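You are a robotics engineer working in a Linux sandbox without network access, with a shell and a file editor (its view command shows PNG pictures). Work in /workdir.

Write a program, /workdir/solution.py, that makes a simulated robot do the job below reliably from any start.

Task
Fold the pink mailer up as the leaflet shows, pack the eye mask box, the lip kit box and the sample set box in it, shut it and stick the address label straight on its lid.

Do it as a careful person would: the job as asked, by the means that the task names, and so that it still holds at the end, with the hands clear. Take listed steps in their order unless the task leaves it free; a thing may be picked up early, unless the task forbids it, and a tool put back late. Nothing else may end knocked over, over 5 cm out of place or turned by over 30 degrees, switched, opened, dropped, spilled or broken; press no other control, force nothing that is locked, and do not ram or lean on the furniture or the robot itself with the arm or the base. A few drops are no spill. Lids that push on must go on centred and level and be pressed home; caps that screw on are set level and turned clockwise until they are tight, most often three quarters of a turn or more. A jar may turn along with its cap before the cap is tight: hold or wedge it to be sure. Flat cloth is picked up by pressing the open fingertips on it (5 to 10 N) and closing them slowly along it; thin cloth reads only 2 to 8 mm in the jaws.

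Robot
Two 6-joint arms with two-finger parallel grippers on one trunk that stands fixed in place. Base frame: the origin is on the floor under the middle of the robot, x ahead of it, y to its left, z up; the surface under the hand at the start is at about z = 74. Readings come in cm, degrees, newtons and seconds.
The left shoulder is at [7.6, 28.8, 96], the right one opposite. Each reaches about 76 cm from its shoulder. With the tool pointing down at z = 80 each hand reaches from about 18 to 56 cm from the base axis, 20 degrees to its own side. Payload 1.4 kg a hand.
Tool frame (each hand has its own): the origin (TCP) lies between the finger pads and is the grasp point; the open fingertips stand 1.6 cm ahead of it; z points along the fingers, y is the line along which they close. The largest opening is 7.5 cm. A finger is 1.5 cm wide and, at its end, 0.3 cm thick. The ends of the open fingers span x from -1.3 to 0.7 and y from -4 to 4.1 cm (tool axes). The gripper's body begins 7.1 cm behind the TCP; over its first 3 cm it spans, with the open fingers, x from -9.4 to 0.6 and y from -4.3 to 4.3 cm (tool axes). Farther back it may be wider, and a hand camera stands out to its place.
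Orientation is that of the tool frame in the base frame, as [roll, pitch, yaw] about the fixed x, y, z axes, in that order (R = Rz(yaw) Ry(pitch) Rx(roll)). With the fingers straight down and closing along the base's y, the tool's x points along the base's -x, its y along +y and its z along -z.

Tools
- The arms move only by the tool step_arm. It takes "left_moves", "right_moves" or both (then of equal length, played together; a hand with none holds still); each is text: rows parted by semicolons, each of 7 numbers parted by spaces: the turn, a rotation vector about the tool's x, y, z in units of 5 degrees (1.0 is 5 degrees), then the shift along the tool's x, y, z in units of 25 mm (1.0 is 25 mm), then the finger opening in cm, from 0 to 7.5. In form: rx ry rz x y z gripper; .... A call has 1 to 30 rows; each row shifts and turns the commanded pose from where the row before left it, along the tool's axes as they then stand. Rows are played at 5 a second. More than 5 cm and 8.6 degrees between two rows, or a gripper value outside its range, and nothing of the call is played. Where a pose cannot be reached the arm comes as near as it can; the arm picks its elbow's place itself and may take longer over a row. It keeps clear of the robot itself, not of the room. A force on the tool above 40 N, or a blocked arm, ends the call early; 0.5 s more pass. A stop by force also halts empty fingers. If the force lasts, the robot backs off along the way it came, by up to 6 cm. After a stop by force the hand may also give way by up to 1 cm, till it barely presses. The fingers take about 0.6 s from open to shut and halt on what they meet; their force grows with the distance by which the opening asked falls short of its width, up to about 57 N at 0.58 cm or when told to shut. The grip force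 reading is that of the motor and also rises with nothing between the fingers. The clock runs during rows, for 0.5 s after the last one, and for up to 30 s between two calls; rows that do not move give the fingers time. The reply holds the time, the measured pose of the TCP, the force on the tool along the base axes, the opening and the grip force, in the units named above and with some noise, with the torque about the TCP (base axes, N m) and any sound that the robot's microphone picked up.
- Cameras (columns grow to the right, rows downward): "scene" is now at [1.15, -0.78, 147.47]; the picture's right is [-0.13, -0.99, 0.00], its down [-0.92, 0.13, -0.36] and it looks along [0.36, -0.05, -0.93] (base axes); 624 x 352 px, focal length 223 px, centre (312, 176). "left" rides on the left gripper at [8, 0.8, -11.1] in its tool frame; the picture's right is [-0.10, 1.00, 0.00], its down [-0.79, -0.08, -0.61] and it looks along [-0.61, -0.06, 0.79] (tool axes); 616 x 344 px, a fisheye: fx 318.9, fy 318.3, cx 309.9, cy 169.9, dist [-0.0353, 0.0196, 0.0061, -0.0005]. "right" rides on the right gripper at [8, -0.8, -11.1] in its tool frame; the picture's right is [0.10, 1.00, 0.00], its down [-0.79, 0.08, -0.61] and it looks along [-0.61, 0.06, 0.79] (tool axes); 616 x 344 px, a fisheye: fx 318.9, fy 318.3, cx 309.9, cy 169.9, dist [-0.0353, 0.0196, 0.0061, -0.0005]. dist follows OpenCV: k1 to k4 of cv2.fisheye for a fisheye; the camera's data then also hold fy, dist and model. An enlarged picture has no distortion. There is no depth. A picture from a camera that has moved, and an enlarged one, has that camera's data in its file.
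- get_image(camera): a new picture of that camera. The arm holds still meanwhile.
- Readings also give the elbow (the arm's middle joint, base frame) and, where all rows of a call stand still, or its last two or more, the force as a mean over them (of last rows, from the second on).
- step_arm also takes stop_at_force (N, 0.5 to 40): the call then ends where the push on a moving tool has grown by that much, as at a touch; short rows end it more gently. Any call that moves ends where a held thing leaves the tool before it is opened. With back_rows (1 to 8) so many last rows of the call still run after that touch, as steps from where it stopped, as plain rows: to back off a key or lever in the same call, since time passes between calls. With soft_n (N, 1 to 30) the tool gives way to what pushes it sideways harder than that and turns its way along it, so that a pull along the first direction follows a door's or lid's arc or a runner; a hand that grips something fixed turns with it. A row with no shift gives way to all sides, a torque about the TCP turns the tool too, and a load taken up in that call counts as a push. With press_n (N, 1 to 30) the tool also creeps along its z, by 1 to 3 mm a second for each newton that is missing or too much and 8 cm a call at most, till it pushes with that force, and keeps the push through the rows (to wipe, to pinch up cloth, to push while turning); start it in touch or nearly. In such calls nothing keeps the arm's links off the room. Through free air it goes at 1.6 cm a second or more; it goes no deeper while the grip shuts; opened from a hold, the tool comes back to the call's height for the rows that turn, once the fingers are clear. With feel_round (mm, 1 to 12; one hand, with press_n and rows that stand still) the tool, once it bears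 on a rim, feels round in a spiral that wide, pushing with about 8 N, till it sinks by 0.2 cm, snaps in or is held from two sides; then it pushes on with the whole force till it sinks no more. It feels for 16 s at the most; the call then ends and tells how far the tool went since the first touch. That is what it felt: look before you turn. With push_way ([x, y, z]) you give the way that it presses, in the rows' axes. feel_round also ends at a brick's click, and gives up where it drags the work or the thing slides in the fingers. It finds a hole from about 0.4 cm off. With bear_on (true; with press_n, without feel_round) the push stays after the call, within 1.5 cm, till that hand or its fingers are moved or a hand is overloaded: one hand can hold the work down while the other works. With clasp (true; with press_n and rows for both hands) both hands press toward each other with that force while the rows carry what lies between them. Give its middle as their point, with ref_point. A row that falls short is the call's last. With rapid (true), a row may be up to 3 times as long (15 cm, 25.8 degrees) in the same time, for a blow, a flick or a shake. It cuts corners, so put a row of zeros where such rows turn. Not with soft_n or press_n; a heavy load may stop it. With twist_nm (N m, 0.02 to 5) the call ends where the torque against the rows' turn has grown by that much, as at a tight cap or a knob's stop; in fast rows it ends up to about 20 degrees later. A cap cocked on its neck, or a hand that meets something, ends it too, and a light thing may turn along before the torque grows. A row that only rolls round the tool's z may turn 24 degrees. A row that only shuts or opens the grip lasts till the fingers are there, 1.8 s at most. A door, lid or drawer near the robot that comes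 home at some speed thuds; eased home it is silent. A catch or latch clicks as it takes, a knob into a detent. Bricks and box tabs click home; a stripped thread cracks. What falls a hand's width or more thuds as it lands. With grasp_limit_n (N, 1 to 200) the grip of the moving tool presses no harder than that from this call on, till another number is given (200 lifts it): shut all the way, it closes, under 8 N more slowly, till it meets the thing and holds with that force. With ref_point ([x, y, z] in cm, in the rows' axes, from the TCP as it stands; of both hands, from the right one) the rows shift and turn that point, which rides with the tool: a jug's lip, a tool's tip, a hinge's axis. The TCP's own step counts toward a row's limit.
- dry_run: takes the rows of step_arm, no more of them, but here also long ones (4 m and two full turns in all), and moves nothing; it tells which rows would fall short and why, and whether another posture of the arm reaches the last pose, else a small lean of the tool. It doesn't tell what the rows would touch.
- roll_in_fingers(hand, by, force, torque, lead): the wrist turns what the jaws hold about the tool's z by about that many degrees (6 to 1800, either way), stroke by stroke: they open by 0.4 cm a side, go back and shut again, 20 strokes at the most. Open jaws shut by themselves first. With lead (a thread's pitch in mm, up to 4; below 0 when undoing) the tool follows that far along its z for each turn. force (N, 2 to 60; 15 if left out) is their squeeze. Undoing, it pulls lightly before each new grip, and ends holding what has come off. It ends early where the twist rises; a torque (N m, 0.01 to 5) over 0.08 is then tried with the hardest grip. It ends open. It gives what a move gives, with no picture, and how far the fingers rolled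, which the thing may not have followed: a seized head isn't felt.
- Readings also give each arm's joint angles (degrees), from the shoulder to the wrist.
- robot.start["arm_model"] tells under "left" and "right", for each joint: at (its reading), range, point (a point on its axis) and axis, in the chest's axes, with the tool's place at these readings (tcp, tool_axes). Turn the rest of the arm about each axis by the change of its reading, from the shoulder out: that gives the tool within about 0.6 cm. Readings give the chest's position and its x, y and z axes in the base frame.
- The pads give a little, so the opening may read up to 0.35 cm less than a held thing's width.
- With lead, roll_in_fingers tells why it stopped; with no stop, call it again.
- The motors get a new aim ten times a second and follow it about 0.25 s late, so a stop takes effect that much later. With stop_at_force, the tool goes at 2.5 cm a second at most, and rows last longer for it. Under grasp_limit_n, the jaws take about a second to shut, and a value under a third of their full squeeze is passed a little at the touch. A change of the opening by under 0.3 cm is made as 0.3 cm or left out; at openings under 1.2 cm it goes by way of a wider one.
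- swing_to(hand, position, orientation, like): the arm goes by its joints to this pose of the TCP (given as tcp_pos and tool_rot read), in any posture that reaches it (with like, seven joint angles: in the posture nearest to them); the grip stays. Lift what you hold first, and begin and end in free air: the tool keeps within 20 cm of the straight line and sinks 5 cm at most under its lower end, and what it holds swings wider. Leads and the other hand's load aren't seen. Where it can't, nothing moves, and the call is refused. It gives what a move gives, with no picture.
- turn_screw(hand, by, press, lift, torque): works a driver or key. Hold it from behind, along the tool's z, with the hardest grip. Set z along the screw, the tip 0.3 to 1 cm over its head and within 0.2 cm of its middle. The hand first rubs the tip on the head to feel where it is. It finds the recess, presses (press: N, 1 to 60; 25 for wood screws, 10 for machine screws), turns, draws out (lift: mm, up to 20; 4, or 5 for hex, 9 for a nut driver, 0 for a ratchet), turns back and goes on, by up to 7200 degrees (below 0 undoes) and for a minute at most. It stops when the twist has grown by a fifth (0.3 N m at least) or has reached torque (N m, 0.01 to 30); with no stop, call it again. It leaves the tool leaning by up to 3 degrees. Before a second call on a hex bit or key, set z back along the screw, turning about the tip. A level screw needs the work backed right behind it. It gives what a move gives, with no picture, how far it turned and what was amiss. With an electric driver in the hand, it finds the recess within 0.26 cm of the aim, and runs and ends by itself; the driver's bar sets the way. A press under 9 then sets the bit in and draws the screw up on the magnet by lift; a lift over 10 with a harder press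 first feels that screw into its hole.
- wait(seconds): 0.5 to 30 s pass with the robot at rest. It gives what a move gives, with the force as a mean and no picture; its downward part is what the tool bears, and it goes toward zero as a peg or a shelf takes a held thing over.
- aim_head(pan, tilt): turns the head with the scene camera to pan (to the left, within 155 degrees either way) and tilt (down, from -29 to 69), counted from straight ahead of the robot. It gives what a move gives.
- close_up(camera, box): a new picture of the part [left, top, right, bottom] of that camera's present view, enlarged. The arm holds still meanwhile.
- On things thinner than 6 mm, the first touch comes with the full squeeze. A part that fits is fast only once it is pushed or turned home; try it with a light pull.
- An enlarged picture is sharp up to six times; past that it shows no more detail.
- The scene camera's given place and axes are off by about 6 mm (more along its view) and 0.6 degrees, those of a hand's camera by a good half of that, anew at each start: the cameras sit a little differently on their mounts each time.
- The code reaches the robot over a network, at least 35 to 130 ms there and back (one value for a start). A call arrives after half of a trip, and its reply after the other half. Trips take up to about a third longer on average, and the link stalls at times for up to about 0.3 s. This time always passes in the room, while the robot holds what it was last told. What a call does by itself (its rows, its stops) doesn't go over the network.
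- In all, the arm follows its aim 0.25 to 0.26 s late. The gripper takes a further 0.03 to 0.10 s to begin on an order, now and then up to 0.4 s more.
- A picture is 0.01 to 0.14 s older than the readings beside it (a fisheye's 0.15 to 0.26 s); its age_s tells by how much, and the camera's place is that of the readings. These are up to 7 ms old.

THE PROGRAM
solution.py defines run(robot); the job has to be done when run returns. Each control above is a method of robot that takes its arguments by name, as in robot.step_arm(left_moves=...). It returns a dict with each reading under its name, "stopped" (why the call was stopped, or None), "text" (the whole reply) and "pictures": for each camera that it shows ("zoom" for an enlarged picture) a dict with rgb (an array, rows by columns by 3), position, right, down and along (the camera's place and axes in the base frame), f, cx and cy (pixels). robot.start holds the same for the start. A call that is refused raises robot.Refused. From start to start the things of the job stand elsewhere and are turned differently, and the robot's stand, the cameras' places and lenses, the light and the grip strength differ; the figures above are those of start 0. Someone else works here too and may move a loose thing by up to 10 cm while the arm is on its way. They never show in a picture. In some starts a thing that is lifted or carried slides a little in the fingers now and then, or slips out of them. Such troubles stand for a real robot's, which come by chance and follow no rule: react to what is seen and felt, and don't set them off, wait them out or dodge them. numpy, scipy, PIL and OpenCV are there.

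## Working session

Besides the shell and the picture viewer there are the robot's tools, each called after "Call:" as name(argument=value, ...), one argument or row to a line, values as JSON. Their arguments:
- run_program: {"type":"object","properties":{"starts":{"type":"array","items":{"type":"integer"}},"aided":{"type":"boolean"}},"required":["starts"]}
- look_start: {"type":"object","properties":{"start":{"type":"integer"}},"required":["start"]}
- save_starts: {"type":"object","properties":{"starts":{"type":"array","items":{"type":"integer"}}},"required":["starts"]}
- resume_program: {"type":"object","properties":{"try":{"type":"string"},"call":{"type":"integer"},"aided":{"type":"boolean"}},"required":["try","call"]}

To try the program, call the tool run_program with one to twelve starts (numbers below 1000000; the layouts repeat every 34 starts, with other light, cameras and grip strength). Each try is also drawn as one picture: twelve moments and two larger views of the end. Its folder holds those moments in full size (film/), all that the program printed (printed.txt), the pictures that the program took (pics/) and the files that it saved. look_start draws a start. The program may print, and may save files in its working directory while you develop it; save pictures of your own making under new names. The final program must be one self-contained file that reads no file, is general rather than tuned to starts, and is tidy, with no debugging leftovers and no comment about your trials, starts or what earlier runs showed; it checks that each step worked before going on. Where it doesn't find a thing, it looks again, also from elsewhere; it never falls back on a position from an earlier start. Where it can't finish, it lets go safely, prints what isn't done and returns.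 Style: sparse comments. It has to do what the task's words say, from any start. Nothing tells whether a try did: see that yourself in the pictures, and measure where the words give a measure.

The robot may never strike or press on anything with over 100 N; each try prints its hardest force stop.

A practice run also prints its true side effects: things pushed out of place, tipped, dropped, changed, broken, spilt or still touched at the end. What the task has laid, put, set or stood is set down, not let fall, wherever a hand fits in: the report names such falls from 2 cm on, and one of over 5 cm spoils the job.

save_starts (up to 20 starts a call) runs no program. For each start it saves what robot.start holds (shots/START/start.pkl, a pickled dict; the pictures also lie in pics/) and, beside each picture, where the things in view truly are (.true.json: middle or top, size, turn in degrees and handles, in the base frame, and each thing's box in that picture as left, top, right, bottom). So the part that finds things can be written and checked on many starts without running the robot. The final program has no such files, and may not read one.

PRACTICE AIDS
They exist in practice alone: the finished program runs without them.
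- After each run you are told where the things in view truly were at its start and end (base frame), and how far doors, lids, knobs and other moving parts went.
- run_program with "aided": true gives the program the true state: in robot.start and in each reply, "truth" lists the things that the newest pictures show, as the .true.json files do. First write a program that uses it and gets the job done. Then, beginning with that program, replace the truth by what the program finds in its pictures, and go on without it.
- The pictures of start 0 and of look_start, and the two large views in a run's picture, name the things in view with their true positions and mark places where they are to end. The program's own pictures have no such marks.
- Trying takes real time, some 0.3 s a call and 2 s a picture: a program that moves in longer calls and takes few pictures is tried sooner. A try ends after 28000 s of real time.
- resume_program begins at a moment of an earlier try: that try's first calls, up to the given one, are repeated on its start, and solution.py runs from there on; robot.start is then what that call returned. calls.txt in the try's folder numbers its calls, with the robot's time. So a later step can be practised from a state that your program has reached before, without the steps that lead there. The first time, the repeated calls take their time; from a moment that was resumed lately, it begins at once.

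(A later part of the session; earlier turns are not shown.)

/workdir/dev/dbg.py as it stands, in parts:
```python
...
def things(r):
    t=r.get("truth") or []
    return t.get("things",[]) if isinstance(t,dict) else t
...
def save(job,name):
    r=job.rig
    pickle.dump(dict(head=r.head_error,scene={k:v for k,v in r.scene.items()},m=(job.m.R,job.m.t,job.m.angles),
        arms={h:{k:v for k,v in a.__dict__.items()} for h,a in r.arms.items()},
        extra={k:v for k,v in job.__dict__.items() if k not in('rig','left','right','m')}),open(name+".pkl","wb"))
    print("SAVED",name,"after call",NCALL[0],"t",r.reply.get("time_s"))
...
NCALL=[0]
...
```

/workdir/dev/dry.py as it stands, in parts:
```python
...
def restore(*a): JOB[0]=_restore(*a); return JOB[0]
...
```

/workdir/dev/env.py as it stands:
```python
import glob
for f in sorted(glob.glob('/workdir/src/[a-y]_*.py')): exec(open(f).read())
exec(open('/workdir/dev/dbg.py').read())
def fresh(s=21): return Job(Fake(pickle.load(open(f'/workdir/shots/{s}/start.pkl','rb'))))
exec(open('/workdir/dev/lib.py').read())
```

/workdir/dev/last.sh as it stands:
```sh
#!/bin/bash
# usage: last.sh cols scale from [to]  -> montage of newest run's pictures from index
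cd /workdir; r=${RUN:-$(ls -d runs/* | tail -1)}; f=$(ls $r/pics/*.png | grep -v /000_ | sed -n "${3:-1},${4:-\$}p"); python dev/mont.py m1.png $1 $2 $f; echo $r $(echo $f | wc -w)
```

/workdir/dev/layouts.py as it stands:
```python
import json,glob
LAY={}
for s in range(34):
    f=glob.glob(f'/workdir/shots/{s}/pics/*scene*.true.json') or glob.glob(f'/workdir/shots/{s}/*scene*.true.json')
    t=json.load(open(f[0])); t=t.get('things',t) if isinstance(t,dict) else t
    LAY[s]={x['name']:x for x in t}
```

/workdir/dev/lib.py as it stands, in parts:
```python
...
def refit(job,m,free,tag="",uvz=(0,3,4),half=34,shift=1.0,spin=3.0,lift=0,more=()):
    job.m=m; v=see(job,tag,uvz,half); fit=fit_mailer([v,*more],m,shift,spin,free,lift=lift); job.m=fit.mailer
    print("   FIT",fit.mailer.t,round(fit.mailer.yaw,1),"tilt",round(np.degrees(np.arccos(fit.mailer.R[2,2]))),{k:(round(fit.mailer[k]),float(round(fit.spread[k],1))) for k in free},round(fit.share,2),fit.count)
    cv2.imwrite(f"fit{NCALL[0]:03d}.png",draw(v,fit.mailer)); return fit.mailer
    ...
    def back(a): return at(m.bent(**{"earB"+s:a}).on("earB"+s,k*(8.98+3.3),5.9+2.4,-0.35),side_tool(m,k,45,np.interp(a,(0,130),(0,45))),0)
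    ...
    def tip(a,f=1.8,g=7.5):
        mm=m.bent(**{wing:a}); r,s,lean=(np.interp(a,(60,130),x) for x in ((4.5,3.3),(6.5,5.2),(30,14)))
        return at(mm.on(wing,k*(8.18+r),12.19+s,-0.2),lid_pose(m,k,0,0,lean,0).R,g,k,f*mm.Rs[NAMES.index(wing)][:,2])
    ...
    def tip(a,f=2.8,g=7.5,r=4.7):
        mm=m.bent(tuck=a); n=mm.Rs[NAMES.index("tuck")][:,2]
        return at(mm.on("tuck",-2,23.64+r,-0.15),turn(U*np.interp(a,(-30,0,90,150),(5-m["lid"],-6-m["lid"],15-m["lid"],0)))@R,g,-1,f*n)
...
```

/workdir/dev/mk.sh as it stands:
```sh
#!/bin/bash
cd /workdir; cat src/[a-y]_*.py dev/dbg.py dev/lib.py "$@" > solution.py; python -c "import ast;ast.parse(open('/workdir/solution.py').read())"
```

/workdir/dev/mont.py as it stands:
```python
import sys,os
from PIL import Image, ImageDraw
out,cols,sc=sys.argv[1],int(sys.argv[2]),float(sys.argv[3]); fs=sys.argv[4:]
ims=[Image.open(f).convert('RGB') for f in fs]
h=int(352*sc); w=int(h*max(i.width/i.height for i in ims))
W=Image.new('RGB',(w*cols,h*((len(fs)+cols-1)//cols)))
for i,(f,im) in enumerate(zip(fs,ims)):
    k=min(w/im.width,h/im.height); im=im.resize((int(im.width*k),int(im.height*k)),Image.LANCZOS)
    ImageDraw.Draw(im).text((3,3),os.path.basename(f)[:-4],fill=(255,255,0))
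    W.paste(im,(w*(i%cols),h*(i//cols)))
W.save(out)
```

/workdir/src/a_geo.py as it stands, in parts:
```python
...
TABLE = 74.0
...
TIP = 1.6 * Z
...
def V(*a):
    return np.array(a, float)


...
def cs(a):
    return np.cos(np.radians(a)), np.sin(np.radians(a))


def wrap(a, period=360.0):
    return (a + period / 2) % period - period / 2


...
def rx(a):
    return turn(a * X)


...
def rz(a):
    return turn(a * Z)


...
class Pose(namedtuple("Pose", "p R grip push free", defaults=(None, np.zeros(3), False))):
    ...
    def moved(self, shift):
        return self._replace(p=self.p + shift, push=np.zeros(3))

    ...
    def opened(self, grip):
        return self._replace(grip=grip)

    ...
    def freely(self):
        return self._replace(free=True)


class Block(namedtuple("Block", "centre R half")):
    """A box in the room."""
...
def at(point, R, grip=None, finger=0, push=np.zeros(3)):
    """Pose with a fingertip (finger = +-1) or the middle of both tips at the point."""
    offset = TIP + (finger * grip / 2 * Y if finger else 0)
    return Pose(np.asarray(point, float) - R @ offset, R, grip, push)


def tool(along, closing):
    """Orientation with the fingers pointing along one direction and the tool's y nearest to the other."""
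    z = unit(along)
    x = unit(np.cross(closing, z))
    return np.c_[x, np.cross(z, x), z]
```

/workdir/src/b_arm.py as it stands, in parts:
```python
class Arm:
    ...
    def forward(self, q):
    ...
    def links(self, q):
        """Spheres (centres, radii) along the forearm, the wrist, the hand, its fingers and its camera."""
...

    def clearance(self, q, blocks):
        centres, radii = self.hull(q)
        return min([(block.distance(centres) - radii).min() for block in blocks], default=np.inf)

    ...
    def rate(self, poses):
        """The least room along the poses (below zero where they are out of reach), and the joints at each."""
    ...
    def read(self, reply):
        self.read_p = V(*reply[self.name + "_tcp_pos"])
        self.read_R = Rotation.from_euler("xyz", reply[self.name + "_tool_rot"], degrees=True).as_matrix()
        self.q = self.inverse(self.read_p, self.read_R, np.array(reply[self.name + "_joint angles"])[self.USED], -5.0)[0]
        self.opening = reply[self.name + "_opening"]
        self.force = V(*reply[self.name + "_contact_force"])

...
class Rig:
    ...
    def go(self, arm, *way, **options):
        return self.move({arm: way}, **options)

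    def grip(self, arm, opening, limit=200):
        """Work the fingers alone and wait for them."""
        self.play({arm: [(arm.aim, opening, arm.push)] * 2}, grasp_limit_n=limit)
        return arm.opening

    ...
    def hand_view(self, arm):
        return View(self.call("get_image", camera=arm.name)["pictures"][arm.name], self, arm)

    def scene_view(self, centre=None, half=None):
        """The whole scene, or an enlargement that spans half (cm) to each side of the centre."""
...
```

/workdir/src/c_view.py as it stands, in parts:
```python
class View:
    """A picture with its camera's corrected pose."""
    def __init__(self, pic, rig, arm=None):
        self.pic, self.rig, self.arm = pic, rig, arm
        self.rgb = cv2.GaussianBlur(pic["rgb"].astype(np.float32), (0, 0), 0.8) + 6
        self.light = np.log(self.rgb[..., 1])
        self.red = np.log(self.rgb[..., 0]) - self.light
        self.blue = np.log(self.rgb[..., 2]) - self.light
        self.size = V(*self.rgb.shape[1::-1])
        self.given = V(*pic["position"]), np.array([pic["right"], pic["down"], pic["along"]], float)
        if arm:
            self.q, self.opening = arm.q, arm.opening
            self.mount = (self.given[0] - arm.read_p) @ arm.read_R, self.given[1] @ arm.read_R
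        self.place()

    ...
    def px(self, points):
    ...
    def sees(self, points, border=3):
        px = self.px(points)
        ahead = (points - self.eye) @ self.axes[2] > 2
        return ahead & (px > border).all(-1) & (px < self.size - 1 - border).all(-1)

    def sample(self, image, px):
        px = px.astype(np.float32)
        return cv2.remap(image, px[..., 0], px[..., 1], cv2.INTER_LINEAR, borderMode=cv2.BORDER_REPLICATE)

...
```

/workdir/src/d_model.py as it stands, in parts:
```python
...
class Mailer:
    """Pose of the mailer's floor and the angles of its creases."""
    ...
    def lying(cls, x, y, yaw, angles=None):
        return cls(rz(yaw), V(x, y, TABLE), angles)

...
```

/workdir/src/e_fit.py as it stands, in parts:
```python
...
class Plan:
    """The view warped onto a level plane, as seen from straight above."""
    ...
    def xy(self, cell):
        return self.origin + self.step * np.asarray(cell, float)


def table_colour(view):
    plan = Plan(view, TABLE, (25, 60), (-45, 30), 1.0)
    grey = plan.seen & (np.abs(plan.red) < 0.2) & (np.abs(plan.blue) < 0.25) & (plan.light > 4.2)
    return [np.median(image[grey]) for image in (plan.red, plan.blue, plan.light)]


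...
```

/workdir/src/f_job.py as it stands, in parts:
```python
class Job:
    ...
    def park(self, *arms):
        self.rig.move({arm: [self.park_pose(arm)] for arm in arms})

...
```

```bash
cd /workdir && cat > dev/t.py <<'E'
exec(open('/workdir/dev/env.py').read()); exec(open('/workdir/dev/layouts.py').read())
job=fresh(4); L=job.left
def grasp(c,yaw,beta,lean,sense):
    F=rz(yaw)@rx(-beta); c_,s_=cs(lean)
    return at(c+rz(yaw)@V(0,-3.5,0),tool(F@V(s_,c_,0),sense*F[:,2]),3)
leans=range(-60,61,15)
def row(c,yaw,beta,fb=()):
    row=""
    for sense in (1,-1):
        for lean in leans:
            P=grasp(c,yaw,beta,lean,sense); r,q=L.rate([P.back(3),P,P.moved(5*Z)]); 
            row+="#" if r>1.0 and L.clearance(q[1],fb)>0 else "o" if r>1.0 else "."
        row+=" "
    return row+"| "
B=(25,40,55,70)
for s in range(34):
    l=LAY[s]['address label']; c=V(*l['centre']); yaw=l['yaw']
    fb=[Block(c+rz(yaw)@V(0,3.55,-3.75),rz(yaw),V(6,5.9,3.75))]
    print(f"{s:2d} {c[0]:5.1f} {c[1]:5.1f} {yaw:5.0f}",*[row(c,yaw,b,fb) for b in B])
for x,y,yaw in ((44,4,-85),(44,-4,-90),(44,4,-105),(44,4,-125),(44,12,-90)):
    m=Mailer.lying(x,y,yaw)
    print(f"pl {x:5.1f} {y:5.1f} {yaw:5.0f}",*[row(m(1.5,0,7),m.yaw,b) for b in B])
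E
python dev/t.py
```

```text
 0  21.4  38.8   -83 ......... ......... |  ......... ......... |  ......... ......... |  ......... ......... | 
 1  38.1  45.4  -112 ......... ....##... |  ......... ..#####.. |  ......... .######.. |  ......... #######.. | 
 2  47.1  41.1   -82 o###..#.. .#...###o |  o#####... .#######o |  o#####... .#######o |  o######.. .#######. | 
 3  29.7  32.4   -87 ......... ......... |  ......... ........o |  o........ .......#o |  o#####... ...#####o | 
 4  39.3  32.5  -111 ......... ....####. |  ......... ...#####. |  o###..... ########. |  o###..... ########. | 
 5  30.9  36.2  -103 ......... .......#. |  ......... .....###. |  ......... ...#####. |  ..##..... .#######. | 
 6  30.5  43.0  -116 ......... ....##... |  ......... ....###.. |  ......... ...####.. |  ......... ..#####.. | 
 7  39.5  49.3   -55 o###..... ..#...##o |  o######.. ...#####o |  o######.. ...#####o |  o#######. ..######o | 
 8  37.2  43.9   -91 ......... ......##. |  o........ ...#####. |  o###..... ########. |  o###..... ########. | 
 9  43.5  49.9   -95 ......... ...####.. |  o###..... #######.. |  o##...... #######.. |  o##...... #######.. | 
10  34.7  56.2   -57 o#....... .....###. |  o#####... .#######o |  o#####... .#######o |  o#####... .#######. | 
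11  25.1  46.1  -114 ......... ....##... |  ......... ....##... |  ......... ...####.. |  ......... ...####.. | 
12  23.9  45.1   -78 ......... .......#. |  ......... ....####. |  ......... ....####. |  ......... ...#####. | 
13  40.5  35.6   -91 o#....... ......##. |  o##..#... .#..####o |  o#####... .#######o |  o#####... .#######o | 
14  45.2  46.8   -76 o##...... .#...###. |  o#####... .#######o |  o#####... .#######o |  o#####... .#######. | 
15  33.4  37.5   -75 o........ ......... |  o##...... ......##o |  o#####... ...#####o |  o######.. ..######o | 
16  33.3  36.9  -114 ......... ......#.. |  ......... ....####. |  ......... ...#####. |  ..#...... .#######. | 
17  39.7  45.8   -56 o###..... .......#o |  o#######. ...#####o |  o#######. ...#####o |  o#######. ...#####o | 
18  29.2  32.2   -53 ......... ......... |  .###..... ......... |  .#####... ......... |  .#####... ......... | 
19  39.0  46.6   -83 o........ ....####. |  o##.#.... ##.#####. |  o####.... ########. |  o####.... ########. | 
20  47.1  39.1   -87 o##...... .#...###. |  o#####... .#######o |  o#####... .#######o |  o#####... .#######. | 
21  47.4  30.6   -76 .####...# ...#...#o |  .#######. ...#####o |  .#######. ...#####o |  .######## ...#####o | 
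22  40.7  33.0   -60 .####.... ......... |  .#####... ......... |  .######## .....###o |  .######## .....###o | 
23  29.6  33.4   -54 ......... ......... |  .###..... ......... |  .#####... ......... |  .#####... ......... | 
24  34.2  49.8   -67 o........ ......##. |  o##...... .#..####o |  o#####... .#######o |  o#####... .#######o | 
25  31.8  45.8  -105 ......... .....##.. |  ......... ....###.. |  ......... ..#####.. |  ......... .######.. | 
26  35.0  40.5   -58 .##...... ......... |  o####.... .......#o |  o######.. ....####o |  o#######. ...#####o | 
27  37.4  50.2  -101 ......... ...####.. |  ......... ..#####.. |  ......... .######.. |  ......... #######.. | 
28  27.3  39.9  -120 ......... .....#... |  ......... ....###.. |  ......... ...####.. |  ......... ...####.. | 
29  28.1  56.1  -119 ......... .####.... |  ......... .####.... |  ......... .#####... |  ......... .#####... | 
30  48.7  35.8   -64 .#####... ...##..#o |  .######## ....####o |  .######## ....####o |  .######## ....####o | 
31  28.3  40.9   -98 ......... ......#.. |  ......... ....####. |  ......... ....####. |  ......... ..######. | 
32  31.6  38.2   -90 ......... .......#. |  o........ .....###o |  o##...... ...#####o |  o####.... .#######o | 
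33  29.3  39.5   -58 o........ ......... |  o###..... ......... |  o####.... .......#o |  o######.. ...##..#o | 
pl  44.0   4.0   -85 ...#..... ......... |  ..####### ......### |  ...###### ......... |  ...###### ......... | 
pl  44.0  -4.0   -90 ...#..... ......... |  ...###### .......## |  ...###### ......... |  ....##### ......... | 
pl  44.0   4.0  -105 .#......# ......### |  .######## ....##### |  .######## ....##### |  ..####### ....##### | 
pl  44.0   4.0  -125 #.....##. ....##### |  #.#####.. ..####### |  #######.. ..####### |  ########. ..####### | 
pl  44.0  12.0   -90 ..##..... ........# |  .######## .....#### |  ..####### .....#### |  ..####### .....#### | 
```

```bash
cd /workdir && cat > src/e_hlabel.py <<'E'
class Label(namedtuple("Label", "centre yaw")):
    """The address label; its own y runs from the end that overhangs the feeder to the other."""
    HALF = V(3.5, 4.75)
    HEIGHT = 7.5

    def __call__(self, x, y, z=0.0):
        return self.centre + rz(self.yaw) @ V(x, y, z)

    @property
    def feeder(self):
        return Block(self(0, 3.55, -self.HEIGHT / 2), rz(self.yaw), V(6, 5.9, self.HEIGHT / 2))


def find_label(view):
    """Coarse pose of the white label on its dark feeder, and how well (up to 1) it matches."""
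    plan = Plan(view, TABLE + Label.HEIGHT, (2, 72), (12, 78), 0.4)
    light = table_colour(view)[2]
    bright = cv2.morphologyEx(plan.light, cv2.MORPH_CLOSE, np.ones((3, 3), np.uint8))
    white = (plan.seen & (bright > light - 0.1) & (np.abs(plan.red) < 0.2)).astype(np.float32)
    dark = (plan.seen & (plan.light < light - 0.6)).astype(np.float32)
    grid = np.stack(np.meshgrid(*[np.arange(-11.2, 11.3, 0.4)] * 2), -1)
    best = (-np.inf,)
    for yaw in range(-180, 180, 5):
        own = grid @ rz(yaw)[:2, :2]
        beyond = (np.abs(own) - Label.HALF).max(-1)
        parts = ((white, beyond < -0.3), (dark, (beyond > 0.4) & (np.abs(own - (0, 3.55)).max(-1) < 5.6)),
                 (1 - dark, (np.abs(own[..., 0]) > 6.6) & (np.abs(own[..., 0]) < 8) & (np.abs(own[..., 1] - 3.5) < 5)))
        shares = [cv2.matchTemplate(image, (shape / shape.sum()).astype(np.float32), cv2.TM_CCORR) for image, shape in parts]
        _, score, _, cell = cv2.minMaxLoc(shares[0] * shares[1] * np.minimum(0.6 + shares[2], 1))
        best = max(best, (score, *(plan.xy(cell) + 11.2), yaw))
    return Label(V(*best[1:3], TABLE + Label.HEIGHT), best[3]), best[0]


def fit_label(view, label, rise=0.05, reaches=(1.5, 1.0, 0.6, 0.3), span=(-1, 1)):
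    """Fit a level label to its white outline: the label and the share of its outline that was found.

    span: the part of its length that is used.
    """
    t = np.linspace(-0.9, 0.9, 16)
    own = np.vstack([np.c_[t, 0 * t + k, 0 * t, 0 * t + k] for k in (-1, 1)] + [np.c_[0 * t + k, t, 0 * t + k, 0 * t] for k in (-1, 1)])
    own = own[(own[:, 1] >= span[0]) & (own[:, 1] <= span[1])]
    white = np.log(view.rgb.min(-1))
    start, x, info = label, np.zeros(4), np.diag(V(2, 2, rise, 8) ** -2.0)
    for reach in reaches:
        F = rz(label.yaw)[:, :2]
        points, outward = label.centre + (own[:, :2] * Label.HALF) @ F.T, own[:, 2:] @ F.T
        steps = np.arange(-reach - 0.3, reach + 0.31, 0.05)
        line = view.sample(white, view.px(points[:, None] + steps[:, None] * outward[:, None]))
        inside, outside = line[:, :-12], line[:, 12:]
        slope = line[:, 4:-8] - line[:, 8:-4]
        level = np.percentile(line[:, :4], 70)
        score = np.where((inside > level - 0.35) & (inside - outside > 0.12), slope, 0) * np.exp(-0.5 * (steps[6:-6] / reach) ** 2)
        found = (score.max(1) > 0.04) & view.sees(points)
        if found.sum() < 8:
            return start, 0.0
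        offset = steps[6:-6][score.argmax(1)][found]
        points, outward = points[found], outward[found]
        sight = points - view.eye
        J = np.c_[outward[:, :2], -(outward * sight).sum(1) / sight[:, 2], np.radians(np.cross(points - label.centre, outward)[:, 2])]
        step = np.zeros(4)
        for _ in range(6):
            weight = 100 / (1 + ((offset - J @ step) / (0.4 * reach)) ** 2) ** 2
            step = np.linalg.solve(J.T @ (J * weight[:, None]) + info, J.T @ (weight * offset) - info @ x)
        x += step
        label = Label(start.centre + x[:3], start.yaw + x[3])
    return label, (np.abs(offset - J @ step) < 0.2).sum() / len(own)


E
cat > dev/t.py <<'E'
exec(open('/workdir/dev/env.py').read()); exec(open('/workdir/dev/layouts.py').read())
for s in range(34):
    job=fresh(s); v=View(job.rig.scene,job.rig); t0=time.time()
    l,sc=find_label(v); l2,sh=fit_label(v,l); T=LAY[s]['address label']
    print(s,round(sc,2),(l.centre-T['centre'])[:2],round(wrap(l.yaw-T['yaw'])),"|",round(sh,2),l2.centre-T['centre'],round(wrap(l2.yaw-T['yaw']),1),round(time.time()-t0,2))
E
python dev/t.py
```

```text
0 0.8 [0.6 0. ] -82 | 0.45 [ 0.72  0.23 -0.  ] -89.5 0.11
1 0.67 [ 3.1 13.4] 152 | 0.3 [ 3.09 13.12 -0.  ] 156.5 0.1
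2 0.69 [-20.7   9.3] 137 | 0.28 [-20.05   8.97  -0.  ] 135.1 0.1
3 0.7 [27.5 -7.2] -88 | 0.48 [27.77 -6.72 -0.  ] -83.2 0.1
4 0.7 [-9.7 27.1] 146 | 0.28 [-9.76 26.92 -0.  ] 142.6 0.1
5 0.67 [ 1.5 -1.4] -82 | 0.56 [ 1.26 -1.98 -0.  ] -90.1 0.1
6 0.81 [0.7 0.2] -4 | 0.66 [0.78 0.11 0.01] 0.2 0.11
7 0.75 [-26.3 -10.9] -155 | 0.34 [-26.78 -10.9    0.  ] -165.1 0.1
8 0.64 [-24.   -6.7] -114 | 0.44 [-25.76  -6.86  -0.  ] -139.1 0.11
9 0.78 [-30.3 -13.1] -115 | 0.44 [-30.71 -13.25   0.  ] -126.9 0.1
10 0.71 [13.3 -4.6] -63 | 0.5 [12.62 -4.6  -0.01] -70.9 0.1
11 0.66 [10.1  5.9] 169 | 0.38 [ 9.88  5.21 -0.  ] 167.3 0.1
12 0.77 [-2.7 -5.1] 8 | 0.3 [-3.09 -5.07 -0.  ] 7.0 0.11
13 0.68 [-27.3   6.8] -109 | 0.41 [-27.9    6.01   0.  ] -103.8 0.1
14 0.68 [-5.6 10.8] 131 | 0.36 [-4.71 11.62  0.  ] 138.2 0.1
15 0.89 [0.6 1.3] 0 | 0.8 [0.46 1.25 0.02] -1.5 0.1
16 0.72 [-20.1  -0.5] -101 | 0.34 [-20.91  -0.44  -0.  ] -122.5 0.1
17 0.74 [-10.1  -5.8] 86 | 0.38 [-9.73 -6.06 -0.  ] 91.9 0.1
18 0.66 [28.4 23.8] 88 | 0.31 [28.37 23.39 -0.  ] 87.9 0.1
19 0.79 [0.6 0.2] -2 | 0.91 [0.9  0.3  0.02] -0.5 0.1
20 0.67 [ 0.5 12.1] 102 | 0.27 [ 0.5  12.09  0.  ] 99.6 0.1
21 0.69 [-16.6   2.6] 91 | 0.17 [-16.96   2.1   -0.  ] 93.9 0.1
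22 0.83 [-0.3 -1. ] 0 | 1.0 [-0.32 -0.68  0.03] 1.1 0.11
23 0.95 [1.2 0.2] -1 | 0.86 [1.27 0.19 0.02] -0.1 0.1
24 0.77 [-21.  -10.6] -143 | 0.42 [-21.35 -10.93  -0.  ] -151.7 0.1
25 0.78 [-18.6  -7.4] -100 | 0.36 [-18.97  -7.49   0.  ] -101.1 0.1
26 0.69 [21.8 15.1] 68 | 0.3 [22.74 14.11 -0.  ] 91.4 0.11
27 0.71 [-0.6 -0.2] -9 | 0.95 [-0.28 -0.05  0.03] 1.3 0.1
28 0.7 [-10.1  -3.1] 20 | 0.22 [-11.04  -2.68  -0.  ] 43.7 0.1
29 0.7 [29.1 -7.7] -41 | 0.31 [29.12 -7.07 -0.  ] -45.3 0.1
30 0.67 [-19.1   5.4] 99 | 0.19 [-19.32   4.82  -0.  ] 104.9 0.11
31 0.69 [-9.5 18.7] -52 | 0.3 [-9.37 19.16  0.  ] -55.1 0.11
32 0.67 [28.8 18.2] 125 | 0.3 [28.85 17.86 -0.  ] 125.2 0.1
33 0.67 [ 9.5 16.1] 113 | 0.31 [ 9.56 15.81 -0.  ] 110.1 0.1
```

```bash
cd /workdir && python - <<'E'
import cv2,glob,numpy as np
ims=[]
for s in (0,1,2,3,4,5,7,8,9,10,11,12,13,14,16,18):
    f=(glob.glob(f'shots/{s}/pics/*scene*.png') or glob.glob(f'shots/{s}/*scene*.png'))[0]
    i=cv2.imread(f)[:300,:400]; cv2.putText(i,str(s),(5,20),0,0.7,(0,255,255),2); ims.append(i)
cv2.imwrite('m1.png',np.vstack([np.hstack(ims[i:i+4]) for i in range(0,16,4)]))
E
```

```text
(no output)
```

View /workdir/m1.png

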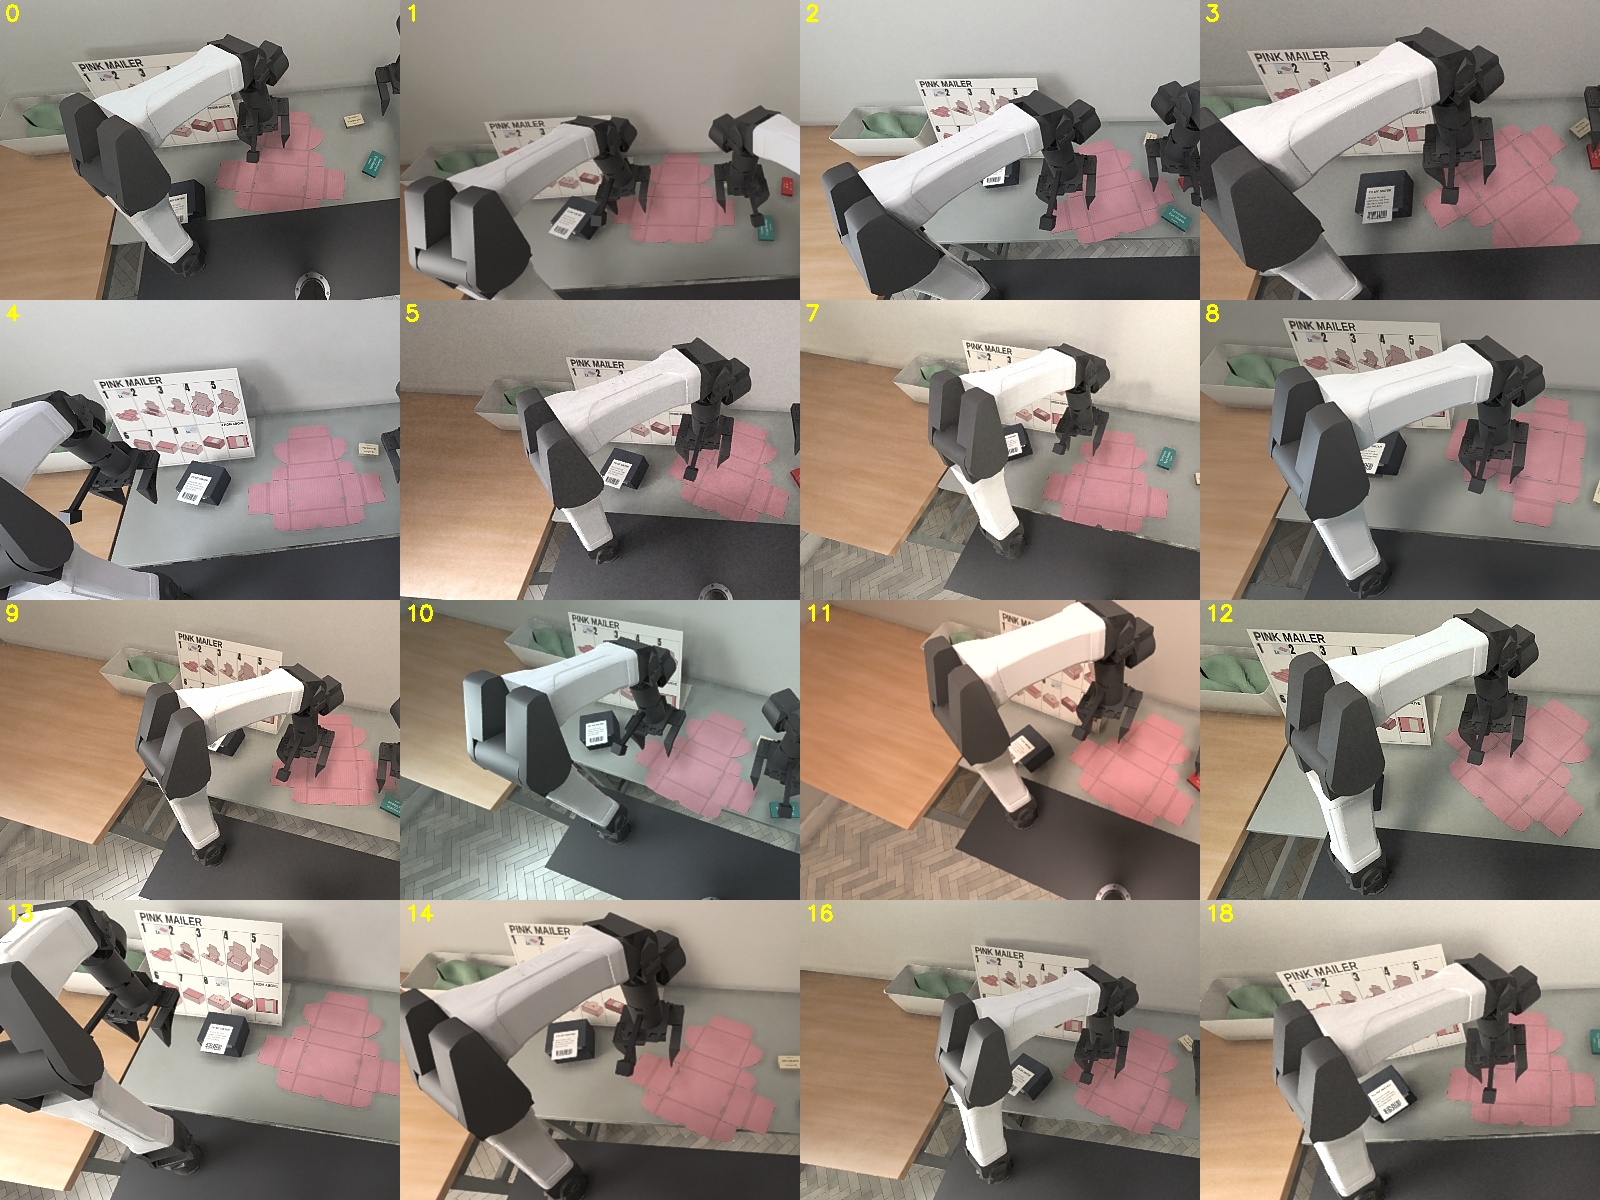

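```bash
cd /workdir && python - <<'E'
import re
p='src/b_arm.py'; s=open(p).read()
s=s.replace('''    def clearance(self, q, blocks):''','''    def outline(self):
        """Spheres (centre, radius) that cover the whole arm as it stands."""
        points = self.forward(self.q)[2]
        upper = np.linspace(np.r_[points[1], 5.5], np.r_[points[2], 7.5], 7)
        return np.vstack([upper, np.c_[self.links(self.q)]])

    def clearance(self, q, blocks):''')
open(p,'w').write(s)
p='src/c_view.py'; s=open(p).read()
s=s.replace('''        if arm:
            self.q, self.opening''','''        self.arms = np.vstack([other.outline() for other in rig.arms.values() if other is not arm])
        if arm:
            self.q, self.opening''')
s=s.replace('''    def sample(self, image, px):''','''    def hidden(self, points):
        """Which of the points lie behind an arm."""
        sight, out = points - self.eye, np.zeros(points.shape[:-1], bool)
        length = np.linalg.norm(sight, axis=-1)
        for sphere in self.arms:
            centre = sphere[:3] - self.eye
            along = np.clip(sight @ centre / length, 0, length)
            out |= centre @ centre - along * (2 * sight @ centre / length - along) < sphere[3] ** 2
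        return out

    def sample(self, image, px):''')
open(p,'w').write(s)
p='src/e_hlabel.py'; s=open(p).read()
s=s.replace('''    white = (plan.seen & (bright > light - 0.1) & (np.abs(plan.red) < 0.2)).astype(np.float32)
    dark = (plan.seen & (plan.light < light - 0.6)).astype(np.float32)
''','''    seen = plan.seen & ~view.hidden(plan.points)
    white = np.clip((bright - cv2.medianBlur(np.uint8(40 * bright), 51) / 40) / 0.15, 0.5, 1) * (seen & (bright > light - 0.3))
    white, dark = np.float32(white), np.float32(seen & (plan.light < light - 0.5))
''')
s=s.replace("(1 - dark, (np.abs","(seen - dark, (np.abs")
open(p,'w').write(s)
E
cat > dev/t.py <<'E'
exec(open('/workdir/dev/env.py').read()); exec(open('/workdir/dev/layouts.py').read())
for s in range(34):
    job=fresh(s); v=View(job.rig.scene,job.rig); t0=time.time()
    l,sc=find_label(v); l2,sh=fit_label(v,l); T=LAY[s]['address label']; tl=Label(V(*T['centre']),T['yaw'])
    hid=v.hidden(np.array([tl(x,y) for x in (-5,0,5) for y in (-4,0,4,8)])).mean()
    print(s,"hid",round(hid,1),round(sc,2),(l.centre-T['centre'])[:2],round(wrap(l.yaw-T['yaw'])),"|",round(sh,2),l2.centre-T['centre'],round(wrap(l2.yaw-T['yaw']),1),round(time.time()-t0,2))
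E
python dev/t.py
```

```text
0 hid 1.0 0.64 [ -0.2 -15.6] 173 | 0.38 [ -0.02 -15.33   0.  ] 172.2 0.15
1 hid 0.6 0.34 [-16.5 -22.2] -148 | 0.25 [-15.73 -22.2    0.  ] -157.7 0.13
2 hid 1.0 0.52 [-25.5 -17.1] 162 | 0.19 [-24.95 -17.61  -0.  ] 153.1 0.13
3 hid 0.3 0.61 [-8.9 -9.2] 162 | 0.25 [-7.84 -9.21  0.  ] 175.5 0.13
4 hid 0.0 0.8 [-1.3 -1.3] -4 | 1.0 [-1.11 -1.2   0.02] -0.2 0.12
5 hid 0.8 0.53 [ -9.3 -13. ] -162 | 0.38 [ -8.9  -12.92  -0.  ] -166.1 0.13
6 hid 0.8 0.58 [-10.1 -17.4] -124 | 0.25 [ -8.02 -17.4    0.  ] -153.7 0.12
7 hid 1.0 0.45 [-18.7 -26.1] 160 | 0.25 [-17.22 -26.24   0.  ] 139.7 0.12
8 hid 1.0 0.54 [23.2 20.1] 116 | 0.0 [23.2 20.1  0. ] 116.0 0.13
9 hid 1.0 0.31 [-21.1 -26.7] 175 | 0.25 [-20.88 -26.7    0.  ] -175.2 0.12
10 hid 0.9 0.33 [-12.7 -31.4] 142 | 0.14 [-12.6  -31.66  -0.  ] 147.4 0.13
11 hid 0.8 0.66 [ -3.5 -21.3] -151 | 0.25 [ -2.93 -21.3    0.  ] -156.5 0.13
12 hid 1.0 0.44 [ -2.3 -21.9] -177 | 0.25 [ -1.48 -21.89   0.  ] 168.6 0.12
13 hid 0.0 0.67 [ 2.3 -0. ] -94 | 0.59 [2.33 1.   0.  ] -90.7 0.12
14 hid 1.0 0.41 [-23.2 -23.6] 176 | 0.0 [-23.2 -23.6   0. ] 176.0 0.12
15 hid 0.8 0.55 [ -7.  -14.3] 80 | 0.25 [ -6.9 -14.3   0. ] 74.7 0.12
16 hid 0.8 0.63 [-11.3 -13.7] -161 | 0.31 [-11.34 -14.08  -0.  ] -157.9 0.12
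17 hid 1.0 0.43 [-21.7 -22.6] -174 | 0.22 [-22.35 -22.45  -0.  ] -168.1 0.14
18 hid 0.9 0.44 [-8.4 -9. ] 158 | 0.25 [-7.68 -9.    0.  ] 143.5 0.13
19 hid 0.9 0.42 [-15.8 -21.4] 163 | 0.25 [-16.03 -21.4   -0.  ] 173.0 0.12
20 hid 0.0 0.88 [1.3 0.9] -3 | 0.73 [1.11 1.01 0.02] 0.4 0.12
21 hid 1.0 0.5 [13.  25.4] 106 | 0.3 [14.24 25.44  0.  ] 111.1 0.12
22 hid 0.9 0.45 [-18.3  -9.8] 140 | 0.27 [-18.16  -9.51   0.  ] 146.5 0.12
23 hid 0.8 0.57 [ -6.4 -10.2] 154 | 0.25 [ -5.8  -10.19   0.  ] 145.4 0.12
24 hid 1.0 0.54 [-11.8 -26.6] 167 | 0.25 [-11.29 -26.61   0.  ] 156.4 0.12
25 hid 0.8 0.43 [ -9.4 -21. ] -160 | 0.17 [ -9.66 -21.    -0.  ] -162.8 0.12
26 hid 1.0 0.41 [-13.8 -12.5] 178 | 0.25 [-12.92 -12.48   0.  ] 149.6 0.14
27 hid 1.0 0.3 [-15.  -26.6] -179 | 0.27 [-15.57 -25.8    0.  ] -168.9 0.13
28 hid 1.0 0.57 [ -8.1 -16.7] -115 | 0.17 [ -7.3 -15.9   0. ] -121.3 0.13
29 hid 1.0 0.54 [ -6.9 -32.9] -136 | 0.25 [ -6.08 -32.88   0.  ] -150.0 0.13
30 hid 1.0 0.37 [-28.3 -12.6] 174 | 0.42 [-26.96 -12.44   0.  ] 155.3 0.13
31 hid 1.0 0.44 [ -6.7 -16.9] -162 | 0.23 [ -6.34 -16.91   0.  ] -172.8 0.12
32 hid 1.0 0.36 [-10.  -14.6] -175 | 0.25 [ -9.8 -14.6   0. ] 179.1 0.12
33 hid 0.4 0.53 [ -7.7 -15.9] 143 | 0.25 [ -7.59 -15.91   0.  ] 144.3 0.13
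```

```bash
cd /workdir && cat >> dev/lib.py <<'E'
def label_pose(label,beta,lean,sense,grip,depth=1.15,z=0.0):
    """fingertips on the label's near end, which the pinch bends up by beta"""
    F=rz(label.yaw)@rx(-beta); c,s=cs(lean)
    return at(label(0,depth-4.75,z),tool(F@V(s,c,0),sense*F[:,2]),grip)
def ltruth(job): return [(t["centre"],t["yaw"],t["tilt"],t["size"],t["foot_top_z"]) for t in things(job.rig.reply) if t["name"]=="address label"]
E
cat > dev/e.py <<'E'
def run(robot):
    job=restore(robot,"/workdir/runs/080_start4/shut.pkl"); NCALL[0]=291; rig=job.rig
    L,Rt=job.left,job.right
    job.park(Rt)
    m=refit(job,Mailer.lying(43.8,3.9,-86,{**job.m.angles,"lid":91}),{},uvz=(0,0,4),half=22)
    label=Label(V(38.5,32,81.5),-111); A=(40,30,-1)
    for back in (7,3):
        P=label_pose(label,*A,4).back(back).moved((back-3)*Z)
        rig.go(L,P.freely(),P); v=rig.hand_view(L)
        if v: label,share=fit_label(v,label,rise=0.5); print(label,share)
    P=label_pose(label,*A,4); rig.go(L,P,speed=1); rig.hand_view(L); print(L.tip(),P.p+P.R@TIP)
    print(rig.grip(L,0,20)); rig.hand_view(L); rig.scene_view(label.centre,14); print(ltruth(job)); save(job,"pinched")
    P=P.opened(0)
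    for up in (2,5,9):
        rig.go(L,P.moved(up*Z+(label(0,0.15*up)-label.centre)),speed=1); print(L.force,L.opening); rig.hand_view(L); rig.scene_view(label.centre+3*Z,16); print(ltruth(job))
    job.label=tuple(label); save(job,"peeled")
E
dev/mk.sh dev/e.py && python dev/dry.py
```

```text
[35.14 33.29 81.49] [35.14 33.29 81.5 ]
0.6
[]
[ 0.9 -0.4 -0.2] 0.6
[]
[ 0.9 -0.4 -0.2] 0.6
[]
[ 0.9 -0.4 -0.2] 0.6
[]
dry ok 311
```

Call:
resume_program(
  try="080_start4",
  call=291,
  aided=true,
)

```text
start 4: the program ran to its end; ended at 644 s after 20 calls; force stops 0; side effects: parcel label is still touched; picture: runs/082_start4/film.png
truly, at the start (base frame, cm): pink mailer middle [36.6, -5.0, 74.1], turned -91.0 degrees; eye mask box middle [46.0, -43.1, 74.8], turned -52.0 degrees; pink mailer inside top [37.0, -5.0, 74.3], turned -91.0 degrees; lip kit box middle [29.1, -38.5, 74.8], turned -45.0 degrees; sample set box middle [51.3, -26.4, 74.8], turned 76.0 degrees; address label middle [39.3, 32.5, 81.5], turned -111.0 degrees; pink mailer right inner wall middle [36.3, -24.4, 74.1], turned to 0.0 degrees (shut 90.0, open 0.0); label feeder middle [42.6, 31.2, 77.7], turned -111.0 degrees; pink mailer right wall top middle [36.4, -21.0, 74.1], turned to 0.0 degrees (shut 90.0, open 0.0); pink mailer right front ear middle [27.5, -16.5, 74.1], turned to -0.0 degrees (shut 90.0, open 0.0); pink mailer right outer wall middle [36.4, -17.5, 74.1], turned to -0.0 degrees (shut 90.0, open 0.0); pink mailer right back ear middle [45.4, -16.8, 74.1], turned to 0.0 degrees (shut 90.0, open 0.0); pink mailer front wall middle [27.6, -4.9, 74.1], turned to 0.0 degrees (shut 90.0, open 0.0); pink mailer left inner wall middle [37.0, 14.4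, 74.1], turned to 0.0 degrees (shut 90.0, open 0.0); mailer leaflet middle [63.4, 36.2, 87.3], turned -90.0 degrees; pink mailer left wall top middle [36.9, 11.0, 74.1], turned to 0.0 degrees (shut 90.0, open 0.0)
truly, at the end (base frame, cm): address label middle [40.3, 33.1, 87.9], turned -106.0 degrees; label feeder middle [42.6, 31.2, 77.7], turned -111.0 degrees; pink mailer left wall top middle [44.0, 13.4, 80.5], turned to 86.9 degrees (shut 90.0, open 0.0); pink mailer left outer wall middle [44.0, 13.7, 77.3], turned to 89.6 degrees (shut 90.0, open 0.0); pink mailer left inner wall middle [44.0, 13.0, 77.4], turned to 92.4 degrees (shut 90.0, open 0.0); mailer leaflet middle [63.4, 36.2, 87.3], turned -90.0 degrees; pink mailer lid middle [44.6, 4.4, 80.2], turned to 91.1 degrees (shut 90.0, open 0.0); pink mailer front wall middle [38.7, 4.0, 77.3], turned to 89.2 degrees (shut 90.0, open 0.0); pink mailer tuck flap middle [39.0, 4.0, 77.2], turned to 88.5 degrees (shut 90.0, open 0.0); pink mailer right lid wing middle [45.2, -3.3, 77.9], turned to 103.2 degrees (shut 90.0, open 0.0); pink mailer right wall top middle [45.2, -4.6, 80.5], turned to 87.4 degrees (shut 90.0, open 0.0); pink mailer right inner wall middle [45.2, -4.3, 77.4], turned to 92.0 degrees (shut 90.0, open 0.0); pink mailer right outer wall middle [45.2, -5.0, 77.3], turned to 89.6 degrees (shut 90.0, open 0.0)
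truly, parts that move: pink mailer right inner wall turns from 90 (shut) to 0 (open) degrees: 0 at the start, 0 to 92 on the way, 92 at the end; pink mailer right wall top turns from 90 (shut) to 0 (open) degrees: 0 at the start, 0 to 87.4 on the way, 87.4 at the end; pink mailer right front ear turns from 90 (shut) to 0 (open) degrees: -0 at the start, -0 to -0 on the way, -0 at the end; pink mailer right outer wall turns from 90 (shut) to 0 (open) degrees: -0 at the start, -0 to 89.6 on the way, 89.6 at the end; pink mailer right back ear turns from 90 (shut) to 0 (open) degrees: 0 at the start, 0 to 0 on the way, 0 at the end; pink mailer front wall turns from 90 (shut) to 0 (open) degrees: 0 at the start, 0 to 89.2 on the way, 89.2 at the end; pink mailer left inner wall turns from 90 (shut) to 0 (open) degrees: 0 at the start, 0 to 92.4 on the way, 92.4 at the end; pink mailer left wall top turns from 90 (shut) to 0 (open) degrees: 0 at the start, 0 to 86.9 on the way, 86.9 at the end
SEE 293  M=([44.6,4.4,74.1],-86.0,0) innerL=92.4 outerL=89.6 topL=86.9 wingL=102.8
   FIT [43.83  3.9  74.  ] -86.2 tilt 0 {} 0.57 103
Label(centre=array([38.69, 32.17, 81.84]), yaw=np.float64(-111.60689803143265)) 0.953125
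Label(centre=array([38.91, 31.99, 81.77]), yaw=np.float64(-112.12889070265642)) 0.890625
[35.32 33.22 81.75] [35.57 33.34 81.77]
0.03
[([39.9, 32.5, 82.5], -105.0, 0, [7.0, 9.5, 0.0], [81.5, 83.4])]
SAVED pinched after call 302 t None
[ 0.6  0.2 -0.9] 0.03
[([40.1, 33.0, 83.0], -106.0, 13, [7.0, 9.5, 0.0], [81.5, 84.4])]
[-0.1  0.4 -1.2] 0.03
[([40.0, 33.2, 84.4], -106.0, 37, [7.0, 9.5, 0.0], [81.5, 87.4])]
[-0.1  0.1 -1. ] 0.03
[([40.3, 33.1, 87.9], -106.0, 45, [7.0, 9.5, 0.0], [84.5, 91.3])]
SAVED peeled after call 311 t None
```

```bash
cd /workdir && dev/last.sh 3 0.85 3
```

```text
runs/082_start4 11
```

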